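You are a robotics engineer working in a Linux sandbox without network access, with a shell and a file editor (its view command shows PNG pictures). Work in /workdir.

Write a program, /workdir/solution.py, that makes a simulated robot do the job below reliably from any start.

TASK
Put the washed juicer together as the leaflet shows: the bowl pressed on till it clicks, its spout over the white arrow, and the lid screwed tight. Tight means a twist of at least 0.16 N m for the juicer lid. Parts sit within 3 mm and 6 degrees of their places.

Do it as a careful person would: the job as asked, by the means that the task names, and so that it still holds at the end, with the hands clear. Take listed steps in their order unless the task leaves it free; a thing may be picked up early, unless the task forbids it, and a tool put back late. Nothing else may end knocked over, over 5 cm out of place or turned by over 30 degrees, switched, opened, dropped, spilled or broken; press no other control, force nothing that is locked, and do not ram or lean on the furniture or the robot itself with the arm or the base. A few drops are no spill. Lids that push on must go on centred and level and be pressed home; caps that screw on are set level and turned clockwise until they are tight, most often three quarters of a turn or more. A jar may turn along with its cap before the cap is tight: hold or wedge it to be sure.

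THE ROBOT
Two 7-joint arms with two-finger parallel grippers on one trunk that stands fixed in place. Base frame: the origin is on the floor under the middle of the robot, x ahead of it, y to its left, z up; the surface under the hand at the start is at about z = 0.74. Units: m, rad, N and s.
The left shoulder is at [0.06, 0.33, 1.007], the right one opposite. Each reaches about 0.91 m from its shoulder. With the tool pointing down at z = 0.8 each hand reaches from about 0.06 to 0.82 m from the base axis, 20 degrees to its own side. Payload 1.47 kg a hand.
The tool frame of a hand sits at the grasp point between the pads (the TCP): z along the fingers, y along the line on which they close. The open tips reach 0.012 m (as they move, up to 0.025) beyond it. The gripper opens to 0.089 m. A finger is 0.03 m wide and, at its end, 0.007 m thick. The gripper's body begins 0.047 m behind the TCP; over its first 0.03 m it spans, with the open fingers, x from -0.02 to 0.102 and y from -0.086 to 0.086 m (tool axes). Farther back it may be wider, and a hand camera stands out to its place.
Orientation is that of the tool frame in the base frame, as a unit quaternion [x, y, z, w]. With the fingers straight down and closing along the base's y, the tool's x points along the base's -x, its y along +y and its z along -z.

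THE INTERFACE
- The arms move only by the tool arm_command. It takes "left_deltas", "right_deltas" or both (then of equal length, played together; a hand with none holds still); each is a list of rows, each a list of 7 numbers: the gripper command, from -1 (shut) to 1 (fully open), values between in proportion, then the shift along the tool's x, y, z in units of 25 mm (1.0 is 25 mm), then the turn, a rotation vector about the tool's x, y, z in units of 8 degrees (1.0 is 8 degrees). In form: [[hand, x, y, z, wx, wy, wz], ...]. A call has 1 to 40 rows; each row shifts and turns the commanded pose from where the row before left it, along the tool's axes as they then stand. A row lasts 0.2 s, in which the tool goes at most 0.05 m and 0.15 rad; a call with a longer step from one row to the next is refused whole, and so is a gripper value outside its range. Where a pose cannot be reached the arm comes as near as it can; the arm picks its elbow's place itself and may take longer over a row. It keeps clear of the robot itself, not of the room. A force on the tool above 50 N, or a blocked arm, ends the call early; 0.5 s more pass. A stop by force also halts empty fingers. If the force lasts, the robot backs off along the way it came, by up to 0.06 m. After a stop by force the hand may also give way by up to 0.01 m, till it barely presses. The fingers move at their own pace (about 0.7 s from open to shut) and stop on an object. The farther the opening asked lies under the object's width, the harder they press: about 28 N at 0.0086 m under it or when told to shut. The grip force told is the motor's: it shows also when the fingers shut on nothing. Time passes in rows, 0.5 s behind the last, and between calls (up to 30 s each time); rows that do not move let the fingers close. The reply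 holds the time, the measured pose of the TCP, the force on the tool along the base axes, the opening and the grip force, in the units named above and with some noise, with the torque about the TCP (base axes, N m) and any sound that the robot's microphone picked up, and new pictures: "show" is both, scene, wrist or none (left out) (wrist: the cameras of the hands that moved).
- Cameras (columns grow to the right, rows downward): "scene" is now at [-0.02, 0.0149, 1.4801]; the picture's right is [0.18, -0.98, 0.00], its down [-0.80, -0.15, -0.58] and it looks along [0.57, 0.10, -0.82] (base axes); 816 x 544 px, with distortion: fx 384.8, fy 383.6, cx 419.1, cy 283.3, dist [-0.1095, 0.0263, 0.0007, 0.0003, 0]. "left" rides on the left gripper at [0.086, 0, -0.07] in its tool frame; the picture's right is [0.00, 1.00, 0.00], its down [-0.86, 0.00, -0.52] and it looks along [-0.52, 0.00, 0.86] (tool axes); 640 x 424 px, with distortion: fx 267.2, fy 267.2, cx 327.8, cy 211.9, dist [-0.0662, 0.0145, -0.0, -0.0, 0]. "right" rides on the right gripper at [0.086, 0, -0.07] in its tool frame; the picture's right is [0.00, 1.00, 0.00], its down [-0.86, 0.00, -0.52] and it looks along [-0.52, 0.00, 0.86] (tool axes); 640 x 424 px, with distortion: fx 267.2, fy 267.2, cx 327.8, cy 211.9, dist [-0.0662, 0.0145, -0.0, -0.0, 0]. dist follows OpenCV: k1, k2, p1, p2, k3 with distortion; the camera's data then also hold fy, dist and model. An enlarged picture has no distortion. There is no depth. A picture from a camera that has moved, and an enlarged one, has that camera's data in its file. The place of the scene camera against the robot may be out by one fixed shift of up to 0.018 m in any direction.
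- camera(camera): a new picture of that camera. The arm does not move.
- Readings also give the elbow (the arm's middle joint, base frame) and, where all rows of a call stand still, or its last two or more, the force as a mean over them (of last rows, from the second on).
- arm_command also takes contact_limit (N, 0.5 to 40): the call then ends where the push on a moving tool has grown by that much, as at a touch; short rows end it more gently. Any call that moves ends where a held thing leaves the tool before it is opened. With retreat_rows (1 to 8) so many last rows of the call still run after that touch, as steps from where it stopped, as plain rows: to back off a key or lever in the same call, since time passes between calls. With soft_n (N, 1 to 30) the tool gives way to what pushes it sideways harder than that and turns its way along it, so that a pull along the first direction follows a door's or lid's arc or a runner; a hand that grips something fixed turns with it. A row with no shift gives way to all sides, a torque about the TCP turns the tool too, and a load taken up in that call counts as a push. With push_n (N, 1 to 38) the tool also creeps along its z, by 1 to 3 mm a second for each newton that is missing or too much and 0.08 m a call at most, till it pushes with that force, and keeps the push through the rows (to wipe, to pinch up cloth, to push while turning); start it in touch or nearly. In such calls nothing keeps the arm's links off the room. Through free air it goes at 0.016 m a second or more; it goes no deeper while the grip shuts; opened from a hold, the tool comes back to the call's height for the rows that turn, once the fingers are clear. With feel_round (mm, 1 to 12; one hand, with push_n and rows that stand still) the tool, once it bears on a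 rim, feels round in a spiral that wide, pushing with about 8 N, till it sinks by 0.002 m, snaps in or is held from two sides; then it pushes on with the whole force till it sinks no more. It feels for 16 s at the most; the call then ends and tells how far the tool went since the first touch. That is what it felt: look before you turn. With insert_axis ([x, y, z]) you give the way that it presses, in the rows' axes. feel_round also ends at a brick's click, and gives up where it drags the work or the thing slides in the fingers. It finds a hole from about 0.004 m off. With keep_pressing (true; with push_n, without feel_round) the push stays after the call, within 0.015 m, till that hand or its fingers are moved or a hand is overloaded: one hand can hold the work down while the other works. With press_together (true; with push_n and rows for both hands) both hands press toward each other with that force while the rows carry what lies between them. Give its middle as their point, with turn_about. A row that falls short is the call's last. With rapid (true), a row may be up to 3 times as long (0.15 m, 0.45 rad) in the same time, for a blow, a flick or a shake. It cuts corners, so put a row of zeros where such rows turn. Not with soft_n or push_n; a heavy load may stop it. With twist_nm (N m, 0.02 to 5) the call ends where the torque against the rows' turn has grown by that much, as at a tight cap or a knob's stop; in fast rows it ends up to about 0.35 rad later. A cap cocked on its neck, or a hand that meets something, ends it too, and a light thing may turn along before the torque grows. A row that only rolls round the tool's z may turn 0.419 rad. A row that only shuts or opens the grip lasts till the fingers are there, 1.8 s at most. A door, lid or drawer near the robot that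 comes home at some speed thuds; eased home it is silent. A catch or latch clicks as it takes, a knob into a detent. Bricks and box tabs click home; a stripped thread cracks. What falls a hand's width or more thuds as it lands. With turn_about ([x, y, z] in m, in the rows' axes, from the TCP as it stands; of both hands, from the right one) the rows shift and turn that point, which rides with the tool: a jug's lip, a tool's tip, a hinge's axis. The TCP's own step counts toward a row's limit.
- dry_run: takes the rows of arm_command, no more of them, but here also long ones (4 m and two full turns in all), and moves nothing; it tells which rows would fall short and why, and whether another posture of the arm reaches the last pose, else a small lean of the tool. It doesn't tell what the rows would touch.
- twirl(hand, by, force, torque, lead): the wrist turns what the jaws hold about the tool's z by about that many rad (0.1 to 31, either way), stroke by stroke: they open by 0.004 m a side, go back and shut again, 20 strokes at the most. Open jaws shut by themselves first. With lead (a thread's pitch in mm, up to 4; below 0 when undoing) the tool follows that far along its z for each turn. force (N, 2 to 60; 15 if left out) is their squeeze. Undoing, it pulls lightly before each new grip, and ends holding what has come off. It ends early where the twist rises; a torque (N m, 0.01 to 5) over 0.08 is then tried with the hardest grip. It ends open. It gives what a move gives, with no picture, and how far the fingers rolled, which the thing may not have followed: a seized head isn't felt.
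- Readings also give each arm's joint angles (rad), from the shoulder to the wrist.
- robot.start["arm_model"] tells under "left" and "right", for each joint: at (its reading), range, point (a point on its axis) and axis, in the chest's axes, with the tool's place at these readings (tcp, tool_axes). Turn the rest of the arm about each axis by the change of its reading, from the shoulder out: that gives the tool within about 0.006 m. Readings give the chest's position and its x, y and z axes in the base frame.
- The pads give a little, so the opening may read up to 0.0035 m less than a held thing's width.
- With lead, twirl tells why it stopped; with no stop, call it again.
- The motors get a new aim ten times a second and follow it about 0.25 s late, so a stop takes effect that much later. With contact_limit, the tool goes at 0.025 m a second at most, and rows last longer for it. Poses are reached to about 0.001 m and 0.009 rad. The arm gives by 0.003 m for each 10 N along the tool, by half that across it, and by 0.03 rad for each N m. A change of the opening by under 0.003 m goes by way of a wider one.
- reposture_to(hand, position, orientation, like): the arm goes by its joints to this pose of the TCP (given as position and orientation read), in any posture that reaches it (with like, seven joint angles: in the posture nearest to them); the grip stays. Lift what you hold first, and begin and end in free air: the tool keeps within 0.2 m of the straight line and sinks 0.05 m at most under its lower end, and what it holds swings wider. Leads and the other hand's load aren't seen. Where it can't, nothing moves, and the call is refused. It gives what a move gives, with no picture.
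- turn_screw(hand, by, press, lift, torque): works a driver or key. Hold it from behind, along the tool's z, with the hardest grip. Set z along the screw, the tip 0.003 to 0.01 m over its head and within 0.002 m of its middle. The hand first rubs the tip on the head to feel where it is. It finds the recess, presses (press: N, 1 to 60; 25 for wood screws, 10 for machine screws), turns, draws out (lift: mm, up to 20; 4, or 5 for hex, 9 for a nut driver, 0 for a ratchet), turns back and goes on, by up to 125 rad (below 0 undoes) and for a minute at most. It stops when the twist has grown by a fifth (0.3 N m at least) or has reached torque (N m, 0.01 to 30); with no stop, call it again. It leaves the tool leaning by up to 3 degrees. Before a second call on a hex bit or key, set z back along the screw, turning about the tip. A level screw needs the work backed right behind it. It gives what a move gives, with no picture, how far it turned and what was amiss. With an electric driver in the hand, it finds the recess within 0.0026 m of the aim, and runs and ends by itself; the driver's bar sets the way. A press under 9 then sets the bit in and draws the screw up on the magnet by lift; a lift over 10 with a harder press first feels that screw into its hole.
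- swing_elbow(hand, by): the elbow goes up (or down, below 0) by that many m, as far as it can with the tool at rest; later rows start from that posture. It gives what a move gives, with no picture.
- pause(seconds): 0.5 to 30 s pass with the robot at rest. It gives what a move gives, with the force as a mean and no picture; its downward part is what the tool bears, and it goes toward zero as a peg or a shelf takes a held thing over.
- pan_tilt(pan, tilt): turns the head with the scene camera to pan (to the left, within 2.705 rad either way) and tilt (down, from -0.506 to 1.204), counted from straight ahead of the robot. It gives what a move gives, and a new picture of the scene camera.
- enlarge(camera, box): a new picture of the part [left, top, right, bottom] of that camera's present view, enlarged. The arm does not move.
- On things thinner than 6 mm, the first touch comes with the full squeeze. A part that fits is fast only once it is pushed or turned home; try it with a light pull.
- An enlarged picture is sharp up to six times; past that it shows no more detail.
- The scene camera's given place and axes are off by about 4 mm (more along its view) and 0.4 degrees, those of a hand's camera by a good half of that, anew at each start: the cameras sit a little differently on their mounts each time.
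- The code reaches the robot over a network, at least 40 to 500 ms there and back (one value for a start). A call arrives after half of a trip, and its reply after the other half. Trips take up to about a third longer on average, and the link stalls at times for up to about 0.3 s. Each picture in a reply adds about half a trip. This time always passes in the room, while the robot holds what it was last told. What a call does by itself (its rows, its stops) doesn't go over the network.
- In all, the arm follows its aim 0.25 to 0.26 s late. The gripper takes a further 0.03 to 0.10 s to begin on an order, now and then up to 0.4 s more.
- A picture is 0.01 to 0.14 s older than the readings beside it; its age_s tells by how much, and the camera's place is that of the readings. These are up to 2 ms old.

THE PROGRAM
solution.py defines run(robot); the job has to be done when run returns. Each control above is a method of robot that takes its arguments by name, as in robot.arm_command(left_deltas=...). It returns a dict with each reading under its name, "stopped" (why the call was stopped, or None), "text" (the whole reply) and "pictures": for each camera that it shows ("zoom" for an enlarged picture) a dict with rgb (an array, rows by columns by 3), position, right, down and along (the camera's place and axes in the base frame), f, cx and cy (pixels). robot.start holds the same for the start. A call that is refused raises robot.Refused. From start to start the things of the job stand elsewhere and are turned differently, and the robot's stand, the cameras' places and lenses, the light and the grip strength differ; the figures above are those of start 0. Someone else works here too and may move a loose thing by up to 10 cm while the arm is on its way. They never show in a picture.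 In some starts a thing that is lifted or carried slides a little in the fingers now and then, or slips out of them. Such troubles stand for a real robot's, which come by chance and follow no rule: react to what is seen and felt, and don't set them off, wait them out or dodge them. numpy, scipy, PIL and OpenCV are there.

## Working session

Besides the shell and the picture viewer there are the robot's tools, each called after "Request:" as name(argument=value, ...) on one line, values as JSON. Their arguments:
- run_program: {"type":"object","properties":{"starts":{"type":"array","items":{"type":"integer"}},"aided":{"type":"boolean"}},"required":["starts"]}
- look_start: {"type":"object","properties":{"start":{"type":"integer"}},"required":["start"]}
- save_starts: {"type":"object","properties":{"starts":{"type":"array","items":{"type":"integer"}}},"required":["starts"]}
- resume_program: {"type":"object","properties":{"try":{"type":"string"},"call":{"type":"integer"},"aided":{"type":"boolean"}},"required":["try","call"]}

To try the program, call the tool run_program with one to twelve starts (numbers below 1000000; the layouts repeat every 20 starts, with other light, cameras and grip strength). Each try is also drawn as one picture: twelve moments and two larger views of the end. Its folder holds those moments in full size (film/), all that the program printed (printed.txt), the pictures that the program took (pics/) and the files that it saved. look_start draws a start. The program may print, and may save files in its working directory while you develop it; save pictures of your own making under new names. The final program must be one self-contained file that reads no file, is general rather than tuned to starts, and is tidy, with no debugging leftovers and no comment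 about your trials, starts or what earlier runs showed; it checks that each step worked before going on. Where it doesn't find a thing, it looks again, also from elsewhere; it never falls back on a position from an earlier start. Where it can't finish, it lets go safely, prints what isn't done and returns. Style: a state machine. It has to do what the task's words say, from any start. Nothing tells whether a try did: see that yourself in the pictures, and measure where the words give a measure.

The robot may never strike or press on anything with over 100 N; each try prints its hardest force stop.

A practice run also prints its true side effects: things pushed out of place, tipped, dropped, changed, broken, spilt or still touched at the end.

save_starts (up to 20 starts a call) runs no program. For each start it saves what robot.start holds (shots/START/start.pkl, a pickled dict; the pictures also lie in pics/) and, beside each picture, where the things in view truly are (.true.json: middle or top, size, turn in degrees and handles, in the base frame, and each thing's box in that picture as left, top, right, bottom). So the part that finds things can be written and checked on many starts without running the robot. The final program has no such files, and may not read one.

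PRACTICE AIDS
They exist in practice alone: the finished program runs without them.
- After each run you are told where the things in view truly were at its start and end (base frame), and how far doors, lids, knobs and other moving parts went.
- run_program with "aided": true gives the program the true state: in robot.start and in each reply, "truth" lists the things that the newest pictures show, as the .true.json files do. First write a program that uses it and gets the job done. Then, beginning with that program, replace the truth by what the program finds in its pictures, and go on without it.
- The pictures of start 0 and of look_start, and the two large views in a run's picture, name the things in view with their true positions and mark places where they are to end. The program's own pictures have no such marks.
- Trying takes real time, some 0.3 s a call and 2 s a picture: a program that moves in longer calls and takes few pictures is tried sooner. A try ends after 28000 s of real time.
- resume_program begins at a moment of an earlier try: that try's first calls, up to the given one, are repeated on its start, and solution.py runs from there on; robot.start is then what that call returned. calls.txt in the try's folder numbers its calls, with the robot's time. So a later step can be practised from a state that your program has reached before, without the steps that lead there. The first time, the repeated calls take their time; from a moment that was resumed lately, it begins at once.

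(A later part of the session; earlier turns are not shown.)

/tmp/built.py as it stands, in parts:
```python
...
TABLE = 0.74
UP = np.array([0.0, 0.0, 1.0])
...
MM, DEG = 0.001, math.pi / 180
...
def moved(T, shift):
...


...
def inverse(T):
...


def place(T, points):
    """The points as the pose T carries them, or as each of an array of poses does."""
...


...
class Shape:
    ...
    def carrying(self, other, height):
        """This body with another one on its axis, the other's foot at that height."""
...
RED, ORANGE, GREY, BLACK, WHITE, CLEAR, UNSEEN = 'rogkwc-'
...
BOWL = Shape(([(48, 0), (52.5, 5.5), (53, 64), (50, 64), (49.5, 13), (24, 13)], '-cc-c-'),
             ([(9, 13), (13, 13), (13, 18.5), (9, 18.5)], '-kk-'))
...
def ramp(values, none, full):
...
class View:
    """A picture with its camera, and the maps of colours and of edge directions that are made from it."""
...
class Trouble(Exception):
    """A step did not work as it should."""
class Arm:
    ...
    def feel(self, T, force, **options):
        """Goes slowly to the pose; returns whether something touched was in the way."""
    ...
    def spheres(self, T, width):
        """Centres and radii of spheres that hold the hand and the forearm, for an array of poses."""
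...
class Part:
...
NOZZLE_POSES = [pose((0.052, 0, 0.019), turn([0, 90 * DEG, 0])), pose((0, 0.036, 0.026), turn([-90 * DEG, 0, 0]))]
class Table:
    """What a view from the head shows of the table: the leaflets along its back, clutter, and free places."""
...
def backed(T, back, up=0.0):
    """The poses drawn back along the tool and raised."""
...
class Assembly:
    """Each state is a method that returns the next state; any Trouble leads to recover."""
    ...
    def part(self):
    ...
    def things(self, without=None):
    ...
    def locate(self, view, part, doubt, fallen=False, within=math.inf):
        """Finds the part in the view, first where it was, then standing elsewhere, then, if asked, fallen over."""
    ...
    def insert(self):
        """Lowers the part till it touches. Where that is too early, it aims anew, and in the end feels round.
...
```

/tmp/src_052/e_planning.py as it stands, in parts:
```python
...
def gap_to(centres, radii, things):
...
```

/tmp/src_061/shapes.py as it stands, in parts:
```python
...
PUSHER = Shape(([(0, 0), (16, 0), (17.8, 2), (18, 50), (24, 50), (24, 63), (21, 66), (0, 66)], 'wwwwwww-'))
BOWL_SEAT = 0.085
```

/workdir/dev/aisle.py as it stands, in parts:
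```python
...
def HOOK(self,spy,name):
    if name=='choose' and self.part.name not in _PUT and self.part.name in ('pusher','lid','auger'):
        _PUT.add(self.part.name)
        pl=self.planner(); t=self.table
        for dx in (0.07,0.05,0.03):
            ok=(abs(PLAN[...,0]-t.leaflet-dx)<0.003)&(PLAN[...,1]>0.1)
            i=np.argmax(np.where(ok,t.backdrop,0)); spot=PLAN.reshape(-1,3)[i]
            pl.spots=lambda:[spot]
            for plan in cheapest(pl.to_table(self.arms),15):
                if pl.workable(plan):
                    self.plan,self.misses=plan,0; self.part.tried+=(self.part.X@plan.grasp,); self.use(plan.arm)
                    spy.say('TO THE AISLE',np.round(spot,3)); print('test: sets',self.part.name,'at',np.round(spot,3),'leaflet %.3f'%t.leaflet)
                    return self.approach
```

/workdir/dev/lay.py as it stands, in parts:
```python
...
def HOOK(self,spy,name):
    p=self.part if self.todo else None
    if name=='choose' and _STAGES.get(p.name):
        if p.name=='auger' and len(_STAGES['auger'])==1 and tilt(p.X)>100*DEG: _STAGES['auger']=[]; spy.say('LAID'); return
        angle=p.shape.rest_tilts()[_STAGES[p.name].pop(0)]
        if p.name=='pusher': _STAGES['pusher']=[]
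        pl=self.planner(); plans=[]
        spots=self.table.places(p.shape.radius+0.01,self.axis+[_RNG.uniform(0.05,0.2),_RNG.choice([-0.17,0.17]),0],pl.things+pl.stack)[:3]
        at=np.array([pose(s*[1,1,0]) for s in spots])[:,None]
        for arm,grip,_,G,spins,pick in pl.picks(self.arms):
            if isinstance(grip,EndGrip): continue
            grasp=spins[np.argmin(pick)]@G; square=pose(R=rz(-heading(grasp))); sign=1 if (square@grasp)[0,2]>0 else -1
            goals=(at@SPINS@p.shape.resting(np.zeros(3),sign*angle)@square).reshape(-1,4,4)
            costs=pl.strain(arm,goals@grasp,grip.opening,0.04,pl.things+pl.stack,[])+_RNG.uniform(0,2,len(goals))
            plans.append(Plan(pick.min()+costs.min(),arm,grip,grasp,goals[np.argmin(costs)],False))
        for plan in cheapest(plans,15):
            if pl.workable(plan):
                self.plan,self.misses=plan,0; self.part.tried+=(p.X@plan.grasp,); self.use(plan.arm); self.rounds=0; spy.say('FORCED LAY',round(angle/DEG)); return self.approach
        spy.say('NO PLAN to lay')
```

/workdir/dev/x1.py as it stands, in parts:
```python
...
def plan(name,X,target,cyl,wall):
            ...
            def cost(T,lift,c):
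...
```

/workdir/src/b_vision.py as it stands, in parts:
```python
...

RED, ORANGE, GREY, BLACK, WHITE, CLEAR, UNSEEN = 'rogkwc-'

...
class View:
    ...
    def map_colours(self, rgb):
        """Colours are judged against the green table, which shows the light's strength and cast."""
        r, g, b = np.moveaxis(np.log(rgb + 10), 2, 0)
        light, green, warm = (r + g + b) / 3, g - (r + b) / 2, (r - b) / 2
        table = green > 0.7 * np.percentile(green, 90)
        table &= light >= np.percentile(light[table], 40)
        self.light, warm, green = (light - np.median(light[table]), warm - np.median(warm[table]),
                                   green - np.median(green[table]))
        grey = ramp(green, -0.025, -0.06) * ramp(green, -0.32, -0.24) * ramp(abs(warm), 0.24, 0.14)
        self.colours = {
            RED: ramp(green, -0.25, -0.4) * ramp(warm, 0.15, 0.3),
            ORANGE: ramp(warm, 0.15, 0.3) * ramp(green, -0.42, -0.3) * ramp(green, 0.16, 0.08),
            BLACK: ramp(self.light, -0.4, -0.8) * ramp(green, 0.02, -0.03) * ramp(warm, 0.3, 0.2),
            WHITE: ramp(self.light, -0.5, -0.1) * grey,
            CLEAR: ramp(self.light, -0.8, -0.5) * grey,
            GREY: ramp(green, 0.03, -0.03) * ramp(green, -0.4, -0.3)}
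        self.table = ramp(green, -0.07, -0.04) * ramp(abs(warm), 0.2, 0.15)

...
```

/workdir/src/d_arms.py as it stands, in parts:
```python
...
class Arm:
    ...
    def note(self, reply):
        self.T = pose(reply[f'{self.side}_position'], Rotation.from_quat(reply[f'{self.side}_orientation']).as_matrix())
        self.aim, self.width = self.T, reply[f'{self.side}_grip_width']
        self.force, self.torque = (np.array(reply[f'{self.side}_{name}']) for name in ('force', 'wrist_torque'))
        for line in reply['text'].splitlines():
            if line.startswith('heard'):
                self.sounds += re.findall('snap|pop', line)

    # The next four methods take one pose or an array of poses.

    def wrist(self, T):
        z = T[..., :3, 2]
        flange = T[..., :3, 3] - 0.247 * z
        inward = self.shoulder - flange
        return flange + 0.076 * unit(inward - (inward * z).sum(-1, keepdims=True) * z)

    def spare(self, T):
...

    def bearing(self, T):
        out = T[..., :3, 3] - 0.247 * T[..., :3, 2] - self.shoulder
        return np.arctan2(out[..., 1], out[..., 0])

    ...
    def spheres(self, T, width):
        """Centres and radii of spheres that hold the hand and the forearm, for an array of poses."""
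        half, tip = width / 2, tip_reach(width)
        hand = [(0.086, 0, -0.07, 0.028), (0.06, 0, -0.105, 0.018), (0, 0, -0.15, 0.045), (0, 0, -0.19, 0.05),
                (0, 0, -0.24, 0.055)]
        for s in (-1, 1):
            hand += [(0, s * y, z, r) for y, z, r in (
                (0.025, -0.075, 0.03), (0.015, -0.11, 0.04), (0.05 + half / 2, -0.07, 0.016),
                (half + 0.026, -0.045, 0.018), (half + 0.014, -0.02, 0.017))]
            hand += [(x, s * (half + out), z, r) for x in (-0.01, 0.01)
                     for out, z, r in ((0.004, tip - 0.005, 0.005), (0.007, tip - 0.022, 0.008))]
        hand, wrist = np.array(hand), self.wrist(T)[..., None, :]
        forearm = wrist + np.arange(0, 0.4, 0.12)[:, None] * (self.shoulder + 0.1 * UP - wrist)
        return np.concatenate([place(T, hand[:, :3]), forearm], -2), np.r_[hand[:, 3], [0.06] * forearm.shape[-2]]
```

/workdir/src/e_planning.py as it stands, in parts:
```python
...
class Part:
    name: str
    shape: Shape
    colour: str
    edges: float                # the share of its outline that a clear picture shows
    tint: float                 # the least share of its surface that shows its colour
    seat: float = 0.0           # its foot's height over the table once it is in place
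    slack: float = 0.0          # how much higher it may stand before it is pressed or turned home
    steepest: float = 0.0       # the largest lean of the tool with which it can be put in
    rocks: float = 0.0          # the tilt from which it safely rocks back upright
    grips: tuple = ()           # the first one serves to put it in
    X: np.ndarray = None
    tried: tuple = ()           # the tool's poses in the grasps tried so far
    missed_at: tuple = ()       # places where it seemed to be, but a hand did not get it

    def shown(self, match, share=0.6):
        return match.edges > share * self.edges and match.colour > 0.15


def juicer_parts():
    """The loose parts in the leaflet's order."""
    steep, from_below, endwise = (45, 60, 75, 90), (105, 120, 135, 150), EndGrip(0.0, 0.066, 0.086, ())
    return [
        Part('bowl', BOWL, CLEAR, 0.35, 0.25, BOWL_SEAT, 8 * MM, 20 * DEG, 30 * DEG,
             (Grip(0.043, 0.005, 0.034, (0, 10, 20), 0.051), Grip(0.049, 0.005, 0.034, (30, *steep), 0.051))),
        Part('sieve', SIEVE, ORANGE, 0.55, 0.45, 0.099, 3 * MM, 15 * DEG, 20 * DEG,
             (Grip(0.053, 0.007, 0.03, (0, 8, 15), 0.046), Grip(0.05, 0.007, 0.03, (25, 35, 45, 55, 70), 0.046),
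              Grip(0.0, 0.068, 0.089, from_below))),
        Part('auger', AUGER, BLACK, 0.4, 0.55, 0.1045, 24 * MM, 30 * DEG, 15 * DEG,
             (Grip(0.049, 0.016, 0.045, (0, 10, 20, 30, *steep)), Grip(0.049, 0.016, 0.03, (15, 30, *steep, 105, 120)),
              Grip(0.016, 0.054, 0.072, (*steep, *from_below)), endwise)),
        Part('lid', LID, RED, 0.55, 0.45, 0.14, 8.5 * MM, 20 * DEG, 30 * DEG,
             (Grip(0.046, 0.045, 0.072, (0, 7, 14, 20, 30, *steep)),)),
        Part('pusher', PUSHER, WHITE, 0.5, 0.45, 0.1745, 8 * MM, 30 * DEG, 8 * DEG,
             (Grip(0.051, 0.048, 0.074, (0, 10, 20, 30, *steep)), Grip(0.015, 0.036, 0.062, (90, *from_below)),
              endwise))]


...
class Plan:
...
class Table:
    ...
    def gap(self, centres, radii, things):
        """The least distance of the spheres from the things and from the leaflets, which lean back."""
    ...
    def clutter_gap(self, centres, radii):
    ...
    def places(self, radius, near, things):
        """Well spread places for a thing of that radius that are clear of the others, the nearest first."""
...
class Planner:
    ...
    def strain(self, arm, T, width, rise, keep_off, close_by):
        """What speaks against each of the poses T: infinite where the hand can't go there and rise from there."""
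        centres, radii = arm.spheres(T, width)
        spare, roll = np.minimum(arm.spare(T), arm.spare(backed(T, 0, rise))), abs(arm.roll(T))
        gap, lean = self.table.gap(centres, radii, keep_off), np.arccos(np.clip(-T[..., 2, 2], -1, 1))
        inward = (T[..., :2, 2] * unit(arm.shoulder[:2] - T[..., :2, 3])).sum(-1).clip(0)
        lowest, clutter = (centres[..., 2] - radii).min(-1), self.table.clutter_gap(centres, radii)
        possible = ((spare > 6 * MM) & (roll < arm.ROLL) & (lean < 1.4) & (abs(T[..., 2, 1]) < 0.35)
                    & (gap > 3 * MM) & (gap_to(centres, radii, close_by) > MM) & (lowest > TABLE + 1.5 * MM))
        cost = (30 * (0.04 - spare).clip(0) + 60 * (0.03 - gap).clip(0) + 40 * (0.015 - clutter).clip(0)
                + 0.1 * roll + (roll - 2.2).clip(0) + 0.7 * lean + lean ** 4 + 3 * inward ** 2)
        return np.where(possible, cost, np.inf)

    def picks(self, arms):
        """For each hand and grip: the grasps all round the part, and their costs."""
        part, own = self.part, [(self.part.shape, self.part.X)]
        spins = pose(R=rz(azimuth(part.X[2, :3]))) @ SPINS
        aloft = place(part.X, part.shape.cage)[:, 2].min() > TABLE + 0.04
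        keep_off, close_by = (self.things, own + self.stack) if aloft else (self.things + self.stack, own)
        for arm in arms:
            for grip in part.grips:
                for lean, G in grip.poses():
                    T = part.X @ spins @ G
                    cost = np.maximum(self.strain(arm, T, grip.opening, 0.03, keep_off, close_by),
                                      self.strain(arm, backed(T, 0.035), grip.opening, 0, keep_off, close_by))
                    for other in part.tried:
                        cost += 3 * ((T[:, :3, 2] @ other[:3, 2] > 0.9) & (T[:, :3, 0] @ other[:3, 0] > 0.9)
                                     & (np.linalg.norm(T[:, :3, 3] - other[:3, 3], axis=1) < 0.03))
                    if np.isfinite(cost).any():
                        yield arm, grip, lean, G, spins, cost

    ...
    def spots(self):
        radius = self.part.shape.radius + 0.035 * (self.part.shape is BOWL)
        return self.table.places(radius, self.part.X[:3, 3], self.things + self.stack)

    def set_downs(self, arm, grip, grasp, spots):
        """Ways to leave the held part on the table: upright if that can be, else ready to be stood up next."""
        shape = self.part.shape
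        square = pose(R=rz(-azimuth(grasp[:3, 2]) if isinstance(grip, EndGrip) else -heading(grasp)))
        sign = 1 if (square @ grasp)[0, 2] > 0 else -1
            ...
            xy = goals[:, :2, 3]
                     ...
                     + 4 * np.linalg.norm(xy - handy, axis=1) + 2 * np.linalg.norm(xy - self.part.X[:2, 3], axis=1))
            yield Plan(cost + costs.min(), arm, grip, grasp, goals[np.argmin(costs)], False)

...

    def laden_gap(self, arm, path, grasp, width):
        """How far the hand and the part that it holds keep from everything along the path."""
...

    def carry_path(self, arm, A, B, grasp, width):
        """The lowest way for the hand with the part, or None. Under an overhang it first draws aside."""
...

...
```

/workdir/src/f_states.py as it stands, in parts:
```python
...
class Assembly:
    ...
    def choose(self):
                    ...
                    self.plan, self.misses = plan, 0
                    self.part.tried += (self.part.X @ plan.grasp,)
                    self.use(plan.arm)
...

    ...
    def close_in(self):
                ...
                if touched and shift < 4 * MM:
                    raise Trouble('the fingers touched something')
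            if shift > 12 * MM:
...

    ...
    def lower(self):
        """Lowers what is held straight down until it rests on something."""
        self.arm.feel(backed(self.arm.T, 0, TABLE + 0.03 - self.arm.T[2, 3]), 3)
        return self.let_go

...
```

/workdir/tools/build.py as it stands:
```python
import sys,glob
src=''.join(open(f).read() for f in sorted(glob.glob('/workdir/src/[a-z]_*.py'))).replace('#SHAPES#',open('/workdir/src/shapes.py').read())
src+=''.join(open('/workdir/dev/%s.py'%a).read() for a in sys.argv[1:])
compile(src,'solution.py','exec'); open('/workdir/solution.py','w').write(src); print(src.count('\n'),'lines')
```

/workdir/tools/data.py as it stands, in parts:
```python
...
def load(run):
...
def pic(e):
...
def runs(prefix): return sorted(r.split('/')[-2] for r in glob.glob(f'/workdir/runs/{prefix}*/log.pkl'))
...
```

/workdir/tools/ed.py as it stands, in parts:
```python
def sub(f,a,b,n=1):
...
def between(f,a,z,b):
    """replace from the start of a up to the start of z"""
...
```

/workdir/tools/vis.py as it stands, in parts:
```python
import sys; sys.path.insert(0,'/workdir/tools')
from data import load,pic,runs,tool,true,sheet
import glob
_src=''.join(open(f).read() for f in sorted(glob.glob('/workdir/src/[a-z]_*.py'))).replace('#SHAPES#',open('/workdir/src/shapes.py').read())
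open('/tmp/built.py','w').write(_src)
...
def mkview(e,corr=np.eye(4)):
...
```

View /tmp/m.png

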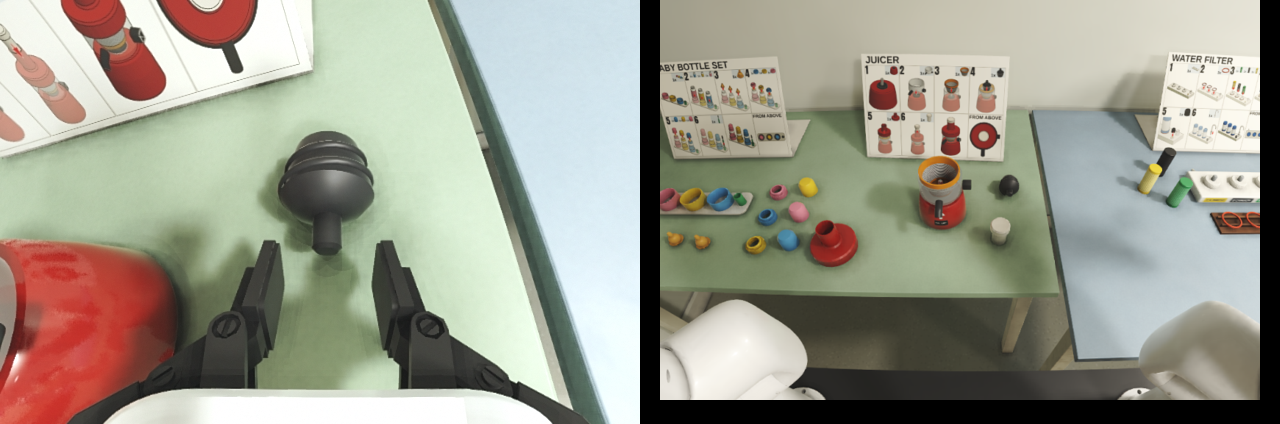

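```bash
cd /workdir && cat > /tmp/p.py <<'EOF'
import sys; sys.path.insert(0,'/workdir/tools')
from ed import *
sub('e','(lean < 1.4)','(lean < 67 * DEG)')
sub('d','(0.015, -0.11, 0.04)','(0.012, -0.1, 0.046)')
sub('e','''    tried: tuple = ()           # the tool's poses in the grasps tried so far''','''    tried: tuple = ()           # the tool's poses in the grasps tried so far, each with the cost of trying it again''')
between('e','''                    for other in part.tried:''','''                    if np.isfinite(cost).any():''','''                    for other, again in part.tried:
                        cost[(T[:, :3, 2] @ other[:3, 2] > 0.9) & (T[:, :3, 0] @ other[:3, 0] > 0.9)
                             & (np.linalg.norm(T[:, :3, 3] - other[:3, 3], axis=1) < 0.03)] += again
''')
sub('f','self.part.tried += (self.part.X @ plan.grasp,)','self.part.tried += ((self.part.X @ plan.grasp, 3),)')
sub('f','''                    raise Trouble('the fingers touched something')''','''                    part.tried += ((part.X @ grasp, math.inf),)
                    raise Trouble('the hand touched something')''')
between('f','''        """Lowers what is held straight down until it rests on something."""''','''        self.arm.feel(backed(self.arm.T, 0, TABLE + 0.03''','''        """Lowers what is held straight down until it rests on something. If that fails, recover lets go of it."""
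        self.arm.holding = None
''')
sub('/workdir/src/shapes.py',"RED, ORANGE, GREY, BLACK, WHITE, CLEAR, UNSEEN = 'rogkwc-'","RED, ORANGE, GREY, BLACK, WHITE, CREAM, CLEAR, UNSEEN = 'rogkwmc-'") if 'RED, ORANGE' in open('/workdir/src/shapes.py').read() else sub('a',"RED, ORANGE, GREY, BLACK, WHITE, CLEAR, UNSEEN = 'rogkwc-'","RED, ORANGE, GREY, BLACK, WHITE, CREAM, CLEAR, UNSEEN = 'rogkwmc-'")
sub('b','''            WHITE: ramp(self.light, -0.5, -0.1) * grey,
''','''            WHITE: ramp(self.light, -0.5, -0.1) * grey,
            CREAM: ramp(self.light, -0.5, -0.1) * grey * ramp(warm, -0.12, -0.01),
''')
sub('e',"Part('pusher', PUSHER, WHITE,","Part('pusher', PUSHER, CREAM,")
EOF
python3 /tmp/p.py; sed -i 's/self.part.tried+=(p.X@plan.grasp,)/self.part.tried+=((p.X@plan.grasp,3),)/' dev/lay.py; sed -i 's/self.part.tried+=(self.part.X@plan.grasp,)/self.part.tried+=((self.part.X@plan.grasp,3),)/' dev/aisle.py
cat > dev/refind.py <<'EOF'
# re-find the pusher from scratch in every survey/search picture of the given runs
import os; os.environ['OMP_NUM_THREADS']='1'
import sys; sys.path.insert(0,'/workdir/tools')
from vis import *
import pickle,multiprocessing as mp
cv2.setNumThreads(1)
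st=pickle.load(open(sorted(glob.glob('/workdir/shots/*/start.pkl'))[0],'rb'))
class R:
    start=st; Refused=RuntimeError
NAME=sys.argv[1]
def job(run):
    L=load(run); A=Assembly(R()); out=[]
    sv=[e for e in L if e['tag']=='survey' and e['cam']=='zoom']; e=sv[1]
    def view(e):
        if e['cam']=='zoom': v=View(pic(e)); v.T=moved(v.T,e['shift']); return v
        return mkview(e,e['corr'][e['cam']])[0]
    A.base.X=e['X']['motor']
    for p in A.todo: p.X=e['X'][p.name]
    A.table=Table(view(e),A.base.X,A.things(),None)
    while A.part.name!=NAME:
        q=A.todo.pop(0); A.base.shape=A.base.shape.carrying(q.shape,q.seat); A.nozzles=[moved(X,BOWL_SEAT*UP) for X in NOZZLE_POSES]
    E=[e for e in L if e['name']==NAME and e['tag'] in('survey','search') and e['cam']!='scene']
    if not E: return run,out
    v0=view(E[0])
    for e in E[:14]:
        v=view(e); A.surveys=[v0,v]; A.part.X=None; A.base.X=e['X']['motor']; t=e['truth']['%s'%NAME]
        ok=A.locate(v,A.part,5*MM,fallen=True)
        seen='juicer '+NAME in e['seen']
        out.append('%d%s%s:%s'%(e['n'],e['cam'][0],'' if seen else '(unseen)','%d'%(np.linalg.norm(place(A.part.X,A.part.shape.middle)-t['centre'])*1e3) if ok else '-'))
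    return run,out
with mp.Pool() as pool:
    for r,o in pool.map(job,[r for a in sys.argv[2:] for r in runs(a)],1): print(r,' '.join(o))
EOF
time python3 dev/refind.py pusher 064_start200 063 064_start194 064_start202 058
```

```text
064_start200 221z:1 243z:1 263z:1 283z:- 285l:- 287l:- 289l:- 291l:- 295r:- 297r:- 299r:- 301r:- 305z:- 307z:-
063_start193 211z:2 231z:2 252z:2 267z:1
063_start196 240z:1 260z:2 281z:2 296z:2 317z:1 343z:1 362z:2
063_start200 210z:1 230z:0 252z:0 267z:0 288z:0 315z:1 334z:- 336l:- 348z:- 350l:- 362z:- 364l:- 366l:- 368l:-
063_start202 268z:1 288z:3 310z:2 331z:2 352z:2 378z:3
064_start194 224z:1 245z:0 264z:- 266l:- 268l:- 270l:- 272l:- 276r(unseen):- 278r(unseen):- 280r:- 282r(unseen):- 286z(unseen):- 288z(unseen):- 290z:-
064_start202 231z:1 252z:1
058_start181 150z:1
058_start182 178z:1
058_start183 150z:0
058_start184 154z:1
058_start185 151z:1
058_start186 166z:3
058_start187 186z:0
058_start188 157z:1 176z:2
058_start189 177z:1 187z:1 208z:1
058_start190 160z:2
058_start191 175z:1
058_start192 164z:1Traceback (most recent call last):
  File "/tmp/p.py", line 16, in <module>
    sub('/workdir/src/shapes.py',"RED, ORANGE, GREY, BLACK, WHITE, CLEAR, UNSEEN = 'rogkwc-'","RED, ORANGE, GREY, BLACK, WHITE, CREAM, CLEAR, UNSEEN = 'rogkwmc-'") if 'RED, ORANGE' in open('/workdir/src/shapes.py').read() else sub('a',"RED, ORANGE, GREY, BLACK, WHITE, CLEAR, UNSEEN = 'rogkwc-'","RED, ORANGE, GREY, BLACK, WHITE, CREAM, CLEAR, UNSEEN = 'rogkwmc-'")
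                                                                                                                                                                                                                                   ~~~^^^^^^^^^^^^^^^^^^^^^^^^^^^^^^^^^^^^^^^^^^^^^^^^^^^^^^^^^^^^^^^^^^^^^^^^^^^^^^^^^^^^^^^^^^^^^^^^^^^^^^^^^^^^^^^^^^^^^^^^^^^^^^^^^^^^^^^
  File "/workdir/tools/ed.py", line 3, in sub
    s=open(f).read(); assert s.count(a)>=1,(f,a); assert n!=1 or s.count(a)==1,(f,a,s.count(a)); open(f,'w').write(s.replace(a,b))
                             ^^^^^^^^^^^^^
AssertionError: ('/workdir/src/a_geometry.py', "RED, ORANGE, GREY, BLACK, WHITE, CLEAR, UNSEEN = 'rogkwc-'")

real	0m52.895s
user	1m40.513s
sys	0m0.767s
```

```bash
cd /workdir && grep -n "RED, ORANGE" src/*.py; cat > /tmp/p.py <<'EOF'
import sys,glob; sys.path.insert(0,'/workdir/tools')
from ed import *
a="RED, ORANGE, GREY, BLACK, WHITE, CLEAR, UNSEEN = 'rogkwc-'"
f=[f for f in glob.glob('/workdir/src/*.py') if a in open(f).read()][0]
sub(f,a,"RED, ORANGE, GREY, BLACK, WHITE, CREAM, CLEAR, UNSEEN = 'rogkwmc-'")
sub('b','''            WHITE: ramp(self.light, -0.5, -0.1) * grey,
''','''            WHITE: ramp(self.light, -0.5, -0.1) * grey,
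            CREAM: ramp(self.light, -0.5, -0.1) * grey * ramp(warm, -0.12, -0.01),
''')
sub('e',"Part('pusher', PUSHER, WHITE,","Part('pusher', PUSHER, CREAM,")
EOF
python3 /tmp/p.py && time python3 dev/refind.py pusher 064_start200 063 064_start194 064_start202 058 052
```

```text
src/b_vision.py:110:RED, ORANGE, GREY, BLACK, WHITE, CLEAR, UNSEEN = 'rogkwc-'
064_start200 221z:1 243z:1 263z:1 283z:1 285l:- 287l:- 289l:- 291l:- 295r:- 297r:0 299r:1 301r:1 305z:1 307z:2
063_start193 211z:2 231z:2 252z:2 267z:1
063_start196 240z:1 260z:2 281z:2 296z:1 317z:1 343z:1 362z:2
063_start200 210z:1 230z:0 252z:0 267z:0 288z:0 315z:1 334z:- 336l:- 348z:- 350l:- 362z:- 364l:- 366l:- 368l:-
063_start202 268z:1 288z:3 310z:2 331z:2 352z:2 378z:2
064_start194 224z:1 245z:0 264z:- 266l:- 268l:- 270l:- 272l:- 276r(unseen):- 278r(unseen):- 280r:- 282r(unseen):- 286z(unseen):- 288z(unseen):- 290z:-
064_start202 231z:1 252z:1
058_start181 150z:1
058_start182 178z:1
058_start183 150z:0
058_start184 154z:1
058_start185 151z:1
058_start186 166z:3
058_start187 186z:1
058_start188 157z:1 176z:2
058_start189 177z:1 187z:1 208z:1
058_start190 160z:2
058_start191 175z:1
058_start192 164z:1
052_start146 198z:0
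052_start147 149z:0
052_start148 151z:0
052_start149 177z:1
052_start150 149z:1
052_start151 151z:0
052_start152 195z:3 214z:4
052_start153 150z:1
052_start154 217z:1
052_start155 152z:0
052_start156 152z:0 164z:0
052_start157 195z:1
real	1m0.021s
user	1m57.427s
sys	0m1.249s
```

```bash
cd /workdir && time python3 dev/cover.py 24; python3 tools/build.py && python3 tools/lint.py && cp solution.py dev/cand_065.py && python3 tools/build.py wrap lay
```

```text
bowl      0 | free    se24 up 0 ta 0 sh 0 no 0 | leaflet se21 up 0 ta 0 sh 0 no 3 | motor   se23 up 0 ta 0 sh 0 no 1
bowl     90 | free    se 0 up10 ta 0 sh 0 no14 | leaflet se 0 up 4 ta 0 sh 0 no20 | motor   se 0 up 8 ta 0 sh 0 no16
bowl    180 | free    se 0 up 0 ta 0 sh 5 no19 | leaflet se 0 up 0 ta 0 sh 3 no21 | motor   se 0 up 0 ta 0 sh 3 no21
sieve     0 | free    se23 up 1 ta 0 sh 0 no 0 | leaflet se19 up 5 ta 0 sh 0 no 0 | motor   se24 up 0 ta 0 sh 0 no 0
sieve    69 | free    se13 up10 ta 0 sh 1 no 0 | leaflet se 9 up 8 ta 6 sh 1 no 0 | motor   se12 up 8 ta 3 sh 0 no 1
sieve   180 | free    se 0 up 0 ta23 sh 1 no 0 | leaflet se 0 up 0 ta24 sh 0 no 0 | motor   se 0 up 0 ta22 sh 1 no 1
auger     0 | free    se23 up 1 ta 0 sh 0 no 0 | leaflet se22 up 1 ta 0 sh 0 no 1 | motor   se22 up 0 ta 0 sh 2 no 0
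auger    78 | free    se 8 up11 ta 5 sh 0 no 0 | leaflet se 4 up 2 ta11 sh 1 no 6 | motor   se 7 up 9 ta 4 sh 1 no 3
auger   122 | free    se 0 up 7 ta13 sh 4 no 0 | leaflet se 0 up 0 ta 8 sh 5 no11 | motor   se 0 up 6 ta 4 sh10 no 4
lid       0 | free    se23 up 1 ta 0 sh 0 no 0 | leaflet se20 up 4 ta 0 sh 0 no 0 | motor   se22 up 1 ta 0 sh 1 no 0
lid      90 | free    se 0 up20 ta 0 sh 1 no 3 | leaflet se 0 up11 ta 0 sh 1 no12 | motor   se 0 up14 ta 0 sh 7 no 3
lid     120 | free    se 0 up18 ta 0 sh 4 no 2 | leaflet se 0 up 7 ta 0 sh 2 no15 | motor   se 0 up11 ta 0 sh10 no 3
lid     180 | free    se 0 up 0 ta 0 sh23 no 1 | leaflet se 0 up 0 ta 0 sh 2 no22 | motor   se 0 up 0 ta 0 sh22 no 2
pusher    0 | free    se23 up 1 ta 0 sh 0 no 0 | leaflet se19 up 3 ta 0 sh 0 no 2 | motor   se23 up 0 ta 0 sh 0 no 1
pusher   83 | free    se10 up 4 ta10 sh 0 no 0 | leaflet se 4 up 1 ta13 sh 3 no 3 | motor   se 8 up 0 ta13 sh 2 no 1
pusher  180 | free    se 0 up 0 ta24 sh 0 no 0 | leaflet se 0 up 0 ta22 sh 0 no 2 | motor   se 0 up 0 ta20 sh 4 no 0
1697 lines
long []
1789 lines
real	3m3.451s
user	5m59.325s
sys	0m0.340s
```

```bash
cd /workdir && cat > /tmp/p.py <<'EOF'
import sys; sys.path.insert(0,'/workdir/tools')
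from ed import *
sub('d','''    def bearing(self, T):''','''    def wrist_low(self, T):
        """The height of the wrist's underside, should the arm bend it downward."""
        return T[..., 2, 3] - 0.247 * T[..., 2, 2] - 0.076 * np.hypot(T[..., 0, 2], T[..., 1, 2]) - 0.058

    def bearing(self, T):''')
sub('d','# The next four methods','# The next five methods')
between('e','''        lowest, clutter = (centres[..., 2] - radii).min(-1)''','''        cost = (30 *''','''        lowest = np.minimum((centres[..., 2] - radii).min(-1), arm.wrist_low(T))
        clutter = self.table.clutter_gap(centres, radii)
        possible = ((spare > 6 * MM) & (roll < arm.ROLL) & (lean < 1.4) & (abs(T[..., 2, 1]) < 0.35)
                    & (gap > 3 * MM) & (gap_to(centres, radii, close_by) > MM) & (lowest > TABLE + 1.5 * MM))
''')
EOF
python3 /tmp/p.py; python3 dev/cover.py 24 bowl lid; cp -r src /tmp/src_a; cat > /tmp/p.py <<'EOF'
import sys; sys.path.insert(0,'/workdir/tools')
from ed import *
between('e','''        radius = self.part.shape.radius + 0.035 * (self.part.shape is BOWL)''','''    def set_downs''','''        return self.table.places(self.part.shape.radius, self.part.X[:3, 3], self.things + self.stack)

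''')
sub('e','''            yield Plan(cost + costs.min(), arm, grip, grasp, goals[np.argmin(costs)], False)''','''            costs[self.load_gap(place(goals, self.load[::5]), 0) < 0.01] = np.inf
            yield Plan(cost + costs.min(), arm, grip, grasp, goals[np.argmin(costs)], False)''')
between('e','''    def laden_gap(''','''    def carry_path''','''    def load_gap(self, centres, radii):
        """How far each set of spheres keeps from everything but the part itself."""
        return np.minimum(self.table.gap(centres, radii, self.things + self.stack),
                          self.table.clutter_gap(centres, radii) + 0.005)

    def laden_gap(self, arm, path, grasp, width):
        """How far the hand and the part that it holds keep from everything along the path."""
        poses = np.array(path)
        hand, load = arm.spheres(poses, width), (place(poses @ inverse(grasp), self.load), 0)
        return min(self.load_gap(*hand).min(), self.load_gap(*load).min())

''')
EOF
python3 /tmp/p.py; sed -i 's/load_gap/clearance/g' src/e_planning.py; time python3 dev/cover.py 24
```

```text
bowl      0 | free    se24 up 0 ta 0 sh 0 no 0 | leaflet se21 up 0 ta 0 sh 0 no 3 | motor   se23 up 0 ta 0 sh 0 no 1
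bowl     90 | free    se13 up 4 ta 0 sh 0 no 7 | leaflet se 2 up 4 ta 0 sh 0 no18 | motor   se 3 up 6 ta 0 sh 0 no15
bowl    180 | free    se 0 up 0 ta 0 sh 5 no19 | leaflet se 0 up 0 ta 0 sh 3 no21 | motor   se 0 up 0 ta 0 sh 3 no21
lid       0 | free    se23 up 1 ta 0 sh 0 no 0 | leaflet se20 up 4 ta 0 sh 0 no 0 | motor   se22 up 1 ta 0 sh 1 no 0
lid      90 | free    se 8 up12 ta 0 sh 1 no 3 | leaflet se 4 up 7 ta 0 sh 1 no12 | motor   se11 up 3 ta 0 sh 7 no 3
lid     120 | free    se 0 up18 ta 0 sh 4 no 2 | leaflet se 0 up 7 ta 0 sh 2 no15 | motor   se 0 up11 ta 0 sh10 no 3
lid     180 | free    se 0 up 0 ta 0 sh23 no 1 | leaflet se 0 up 0 ta 0 sh 2 no22 | motor   se 0 up 0 ta 0 sh22 no 2

bowl      0 | free    se24 up 0 ta 0 sh 0 no 0 | leaflet se21 up 3 ta 0 sh 0 no 0 | motor   se23 up 1 ta 0 sh 0 no 0
bowl     90 | free    se13 up 7 ta 0 sh 2 no 2 | leaflet se 2 up10 ta 0 sh 3 no 9 | motor   se 3 up16 ta 0 sh 2 no 3
bowl    180 | free    se 0 up 0 ta 0 sh19 no 5 | leaflet se 0 up 0 ta 0 sh21 no 3 | motor   se 0 up 0 ta 0 sh21 no 3
sieve     0 | free    se23 up 1 ta 0 sh 0 no 0 | leaflet se19 up 5 ta 0 sh 0 no 0 | motor   se24 up 0 ta 0 sh 0 no 0
sieve    69 | free    se13 up10 ta 0 sh 1 no 0 | leaflet se 9 up 8 ta 6 sh 1 no 0 | motor   se12 up 8 ta 3 sh 0 no 1
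sieve   180 | free    se 0 up 0 ta23 sh 1 no 0 | leaflet se 0 up 0 ta24 sh 0 no 0 | motor   se 0 up 0 ta22 sh 1 no 1
auger     0 | free    se23 up 1 ta 0 sh 0 no 0 | leaflet se22 up 1 ta 0 sh 0 no 1 | motor   se22 up 0 ta 0 sh 2 no 0
auger    78 | free    se 8 up11 ta 5 sh 0 no 0 | leaflet se 5 up 2 ta11 sh 1 no 5 | motor   se 7 up10 ta 3 sh 1 no 3
auger   122 | free    se 0 up 7 ta13 sh 4 no 0 | leaflet se 0 up 0 ta 8 sh 5 no11 | motor   se 0 up 6 ta 4 sh10 no 4
lid       0 | free    se23 up 1 ta 0 sh 0 no 0 | leaflet se20 up 4 ta 0 sh 0 no 0 | motor   se22 up 1 ta 0 sh 1 no 0
lid      90 | free    se 8 up12 ta 0 sh 1 no 3 | leaflet se 4 up 7 ta 0 sh 1 no12 | motor   se11 up 3 ta 0 sh 7 no 3
lid     120 | free    se 0 up18 ta 0 sh 4 no 2 | leaflet se 0 up 7 ta 0 sh 2 no15 | motor   se 0 up11 ta 0 sh10 no 3
lid     180 | free    se 0 up 0 ta 0 sh23 no 1 | leaflet se 0 up 0 ta 0 sh 2 no22 | motor   se 0 up 0 ta 0 sh22 no 2
pusher    0 | free    se23 up 1 ta 0 sh 0 no 0 | leaflet se19 up 3 ta 0 sh 0 no 2 | motor   se23 up 0 ta 0 sh 0 no 1
pusher   83 | free    se10 up 5 ta 9 sh 0 no 0 | leaflet se 4 up 1 ta13 sh 3 no 3 | motor   se 8 up 0 ta13 sh 2 no 1
pusher  180 | free    se 0 up 0 ta24 sh 0 no 0 | leaflet se 0 up 0 ta22 sh 0 no 2 | motor   se 0 up 0 ta20 sh 4 no 0
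real	3m42.966s
user	7m17.723s
sys	0m0.408s
```

```bash
cd /workdir; ls; ls src; wc -l src/*; cat tools/build.py; cat tools/lint.py
```

```text
dev
exp
pics
runs
shots
solution.py
src
start0
tools
a_geometry.py
b_vision.py
c_finding.py
d_arms.py
e_planning.py
f_states.py
shapes.py
  108 src/a_geometry.py
  326 src/b_vision.py
  180 src/c_finding.py
  191 src/d_arms.py
  322 src/e_planning.py
  568 src/f_states.py
   11 src/shapes.py
 1706 total
import sys,glob
src=''.join(open(f).read() for f in sorted(glob.glob('/workdir/src/[a-z]_*.py'))).replace('#SHAPES#',open('/workdir/src/shapes.py').read())
src+=''.join(open('/workdir/dev/%s.py'%a).read() for a in sys.argv[1:])
compile(src,'solution.py','exec'); open('/workdir/solution.py','w').write(src); print(src.count('\n'),'lines')
import ast,collections,re
s=open('/workdir/solution.py').read(); t=ast.parse(s); words=collections.Counter(re.findall(r'[A-Za-z_]\w*',s))
for n in ast.walk(t):
    if isinstance(n,(ast.FunctionDef,ast.ClassDef)) and words[n.name]<2: print('unused def',n.name)
    if isinstance(n,ast.Attribute) and isinstance(n.ctx,ast.Store) and len(re.findall(r'\.'+n.attr+r'\b',s))<2: print('unused attr',n.attr)
    if isinstance(n,ast.FunctionDef):
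        st={x.id for x in ast.walk(n) if isinstance(x,ast.Name) and isinstance(x.ctx,ast.Store)}|{a.arg for a in n.args.args}
        ld={x.id for x in ast.walk(n) if isinstance(x,ast.Name) and isinstance(x.ctx,ast.Load)}
        for v in st-ld-{'_','self'}: print('unused local',n.name,v)
for n in t.body:
    if isinstance(n,ast.Assign):
        for x in ast.walk(n.targets[0]):
            if isinstance(x,ast.Name) and words[x.id]<2: print('unused const',x.id)
print('long',[i+1 for i,l in enumerate(s.split('\n')) if len(l)>120])
```

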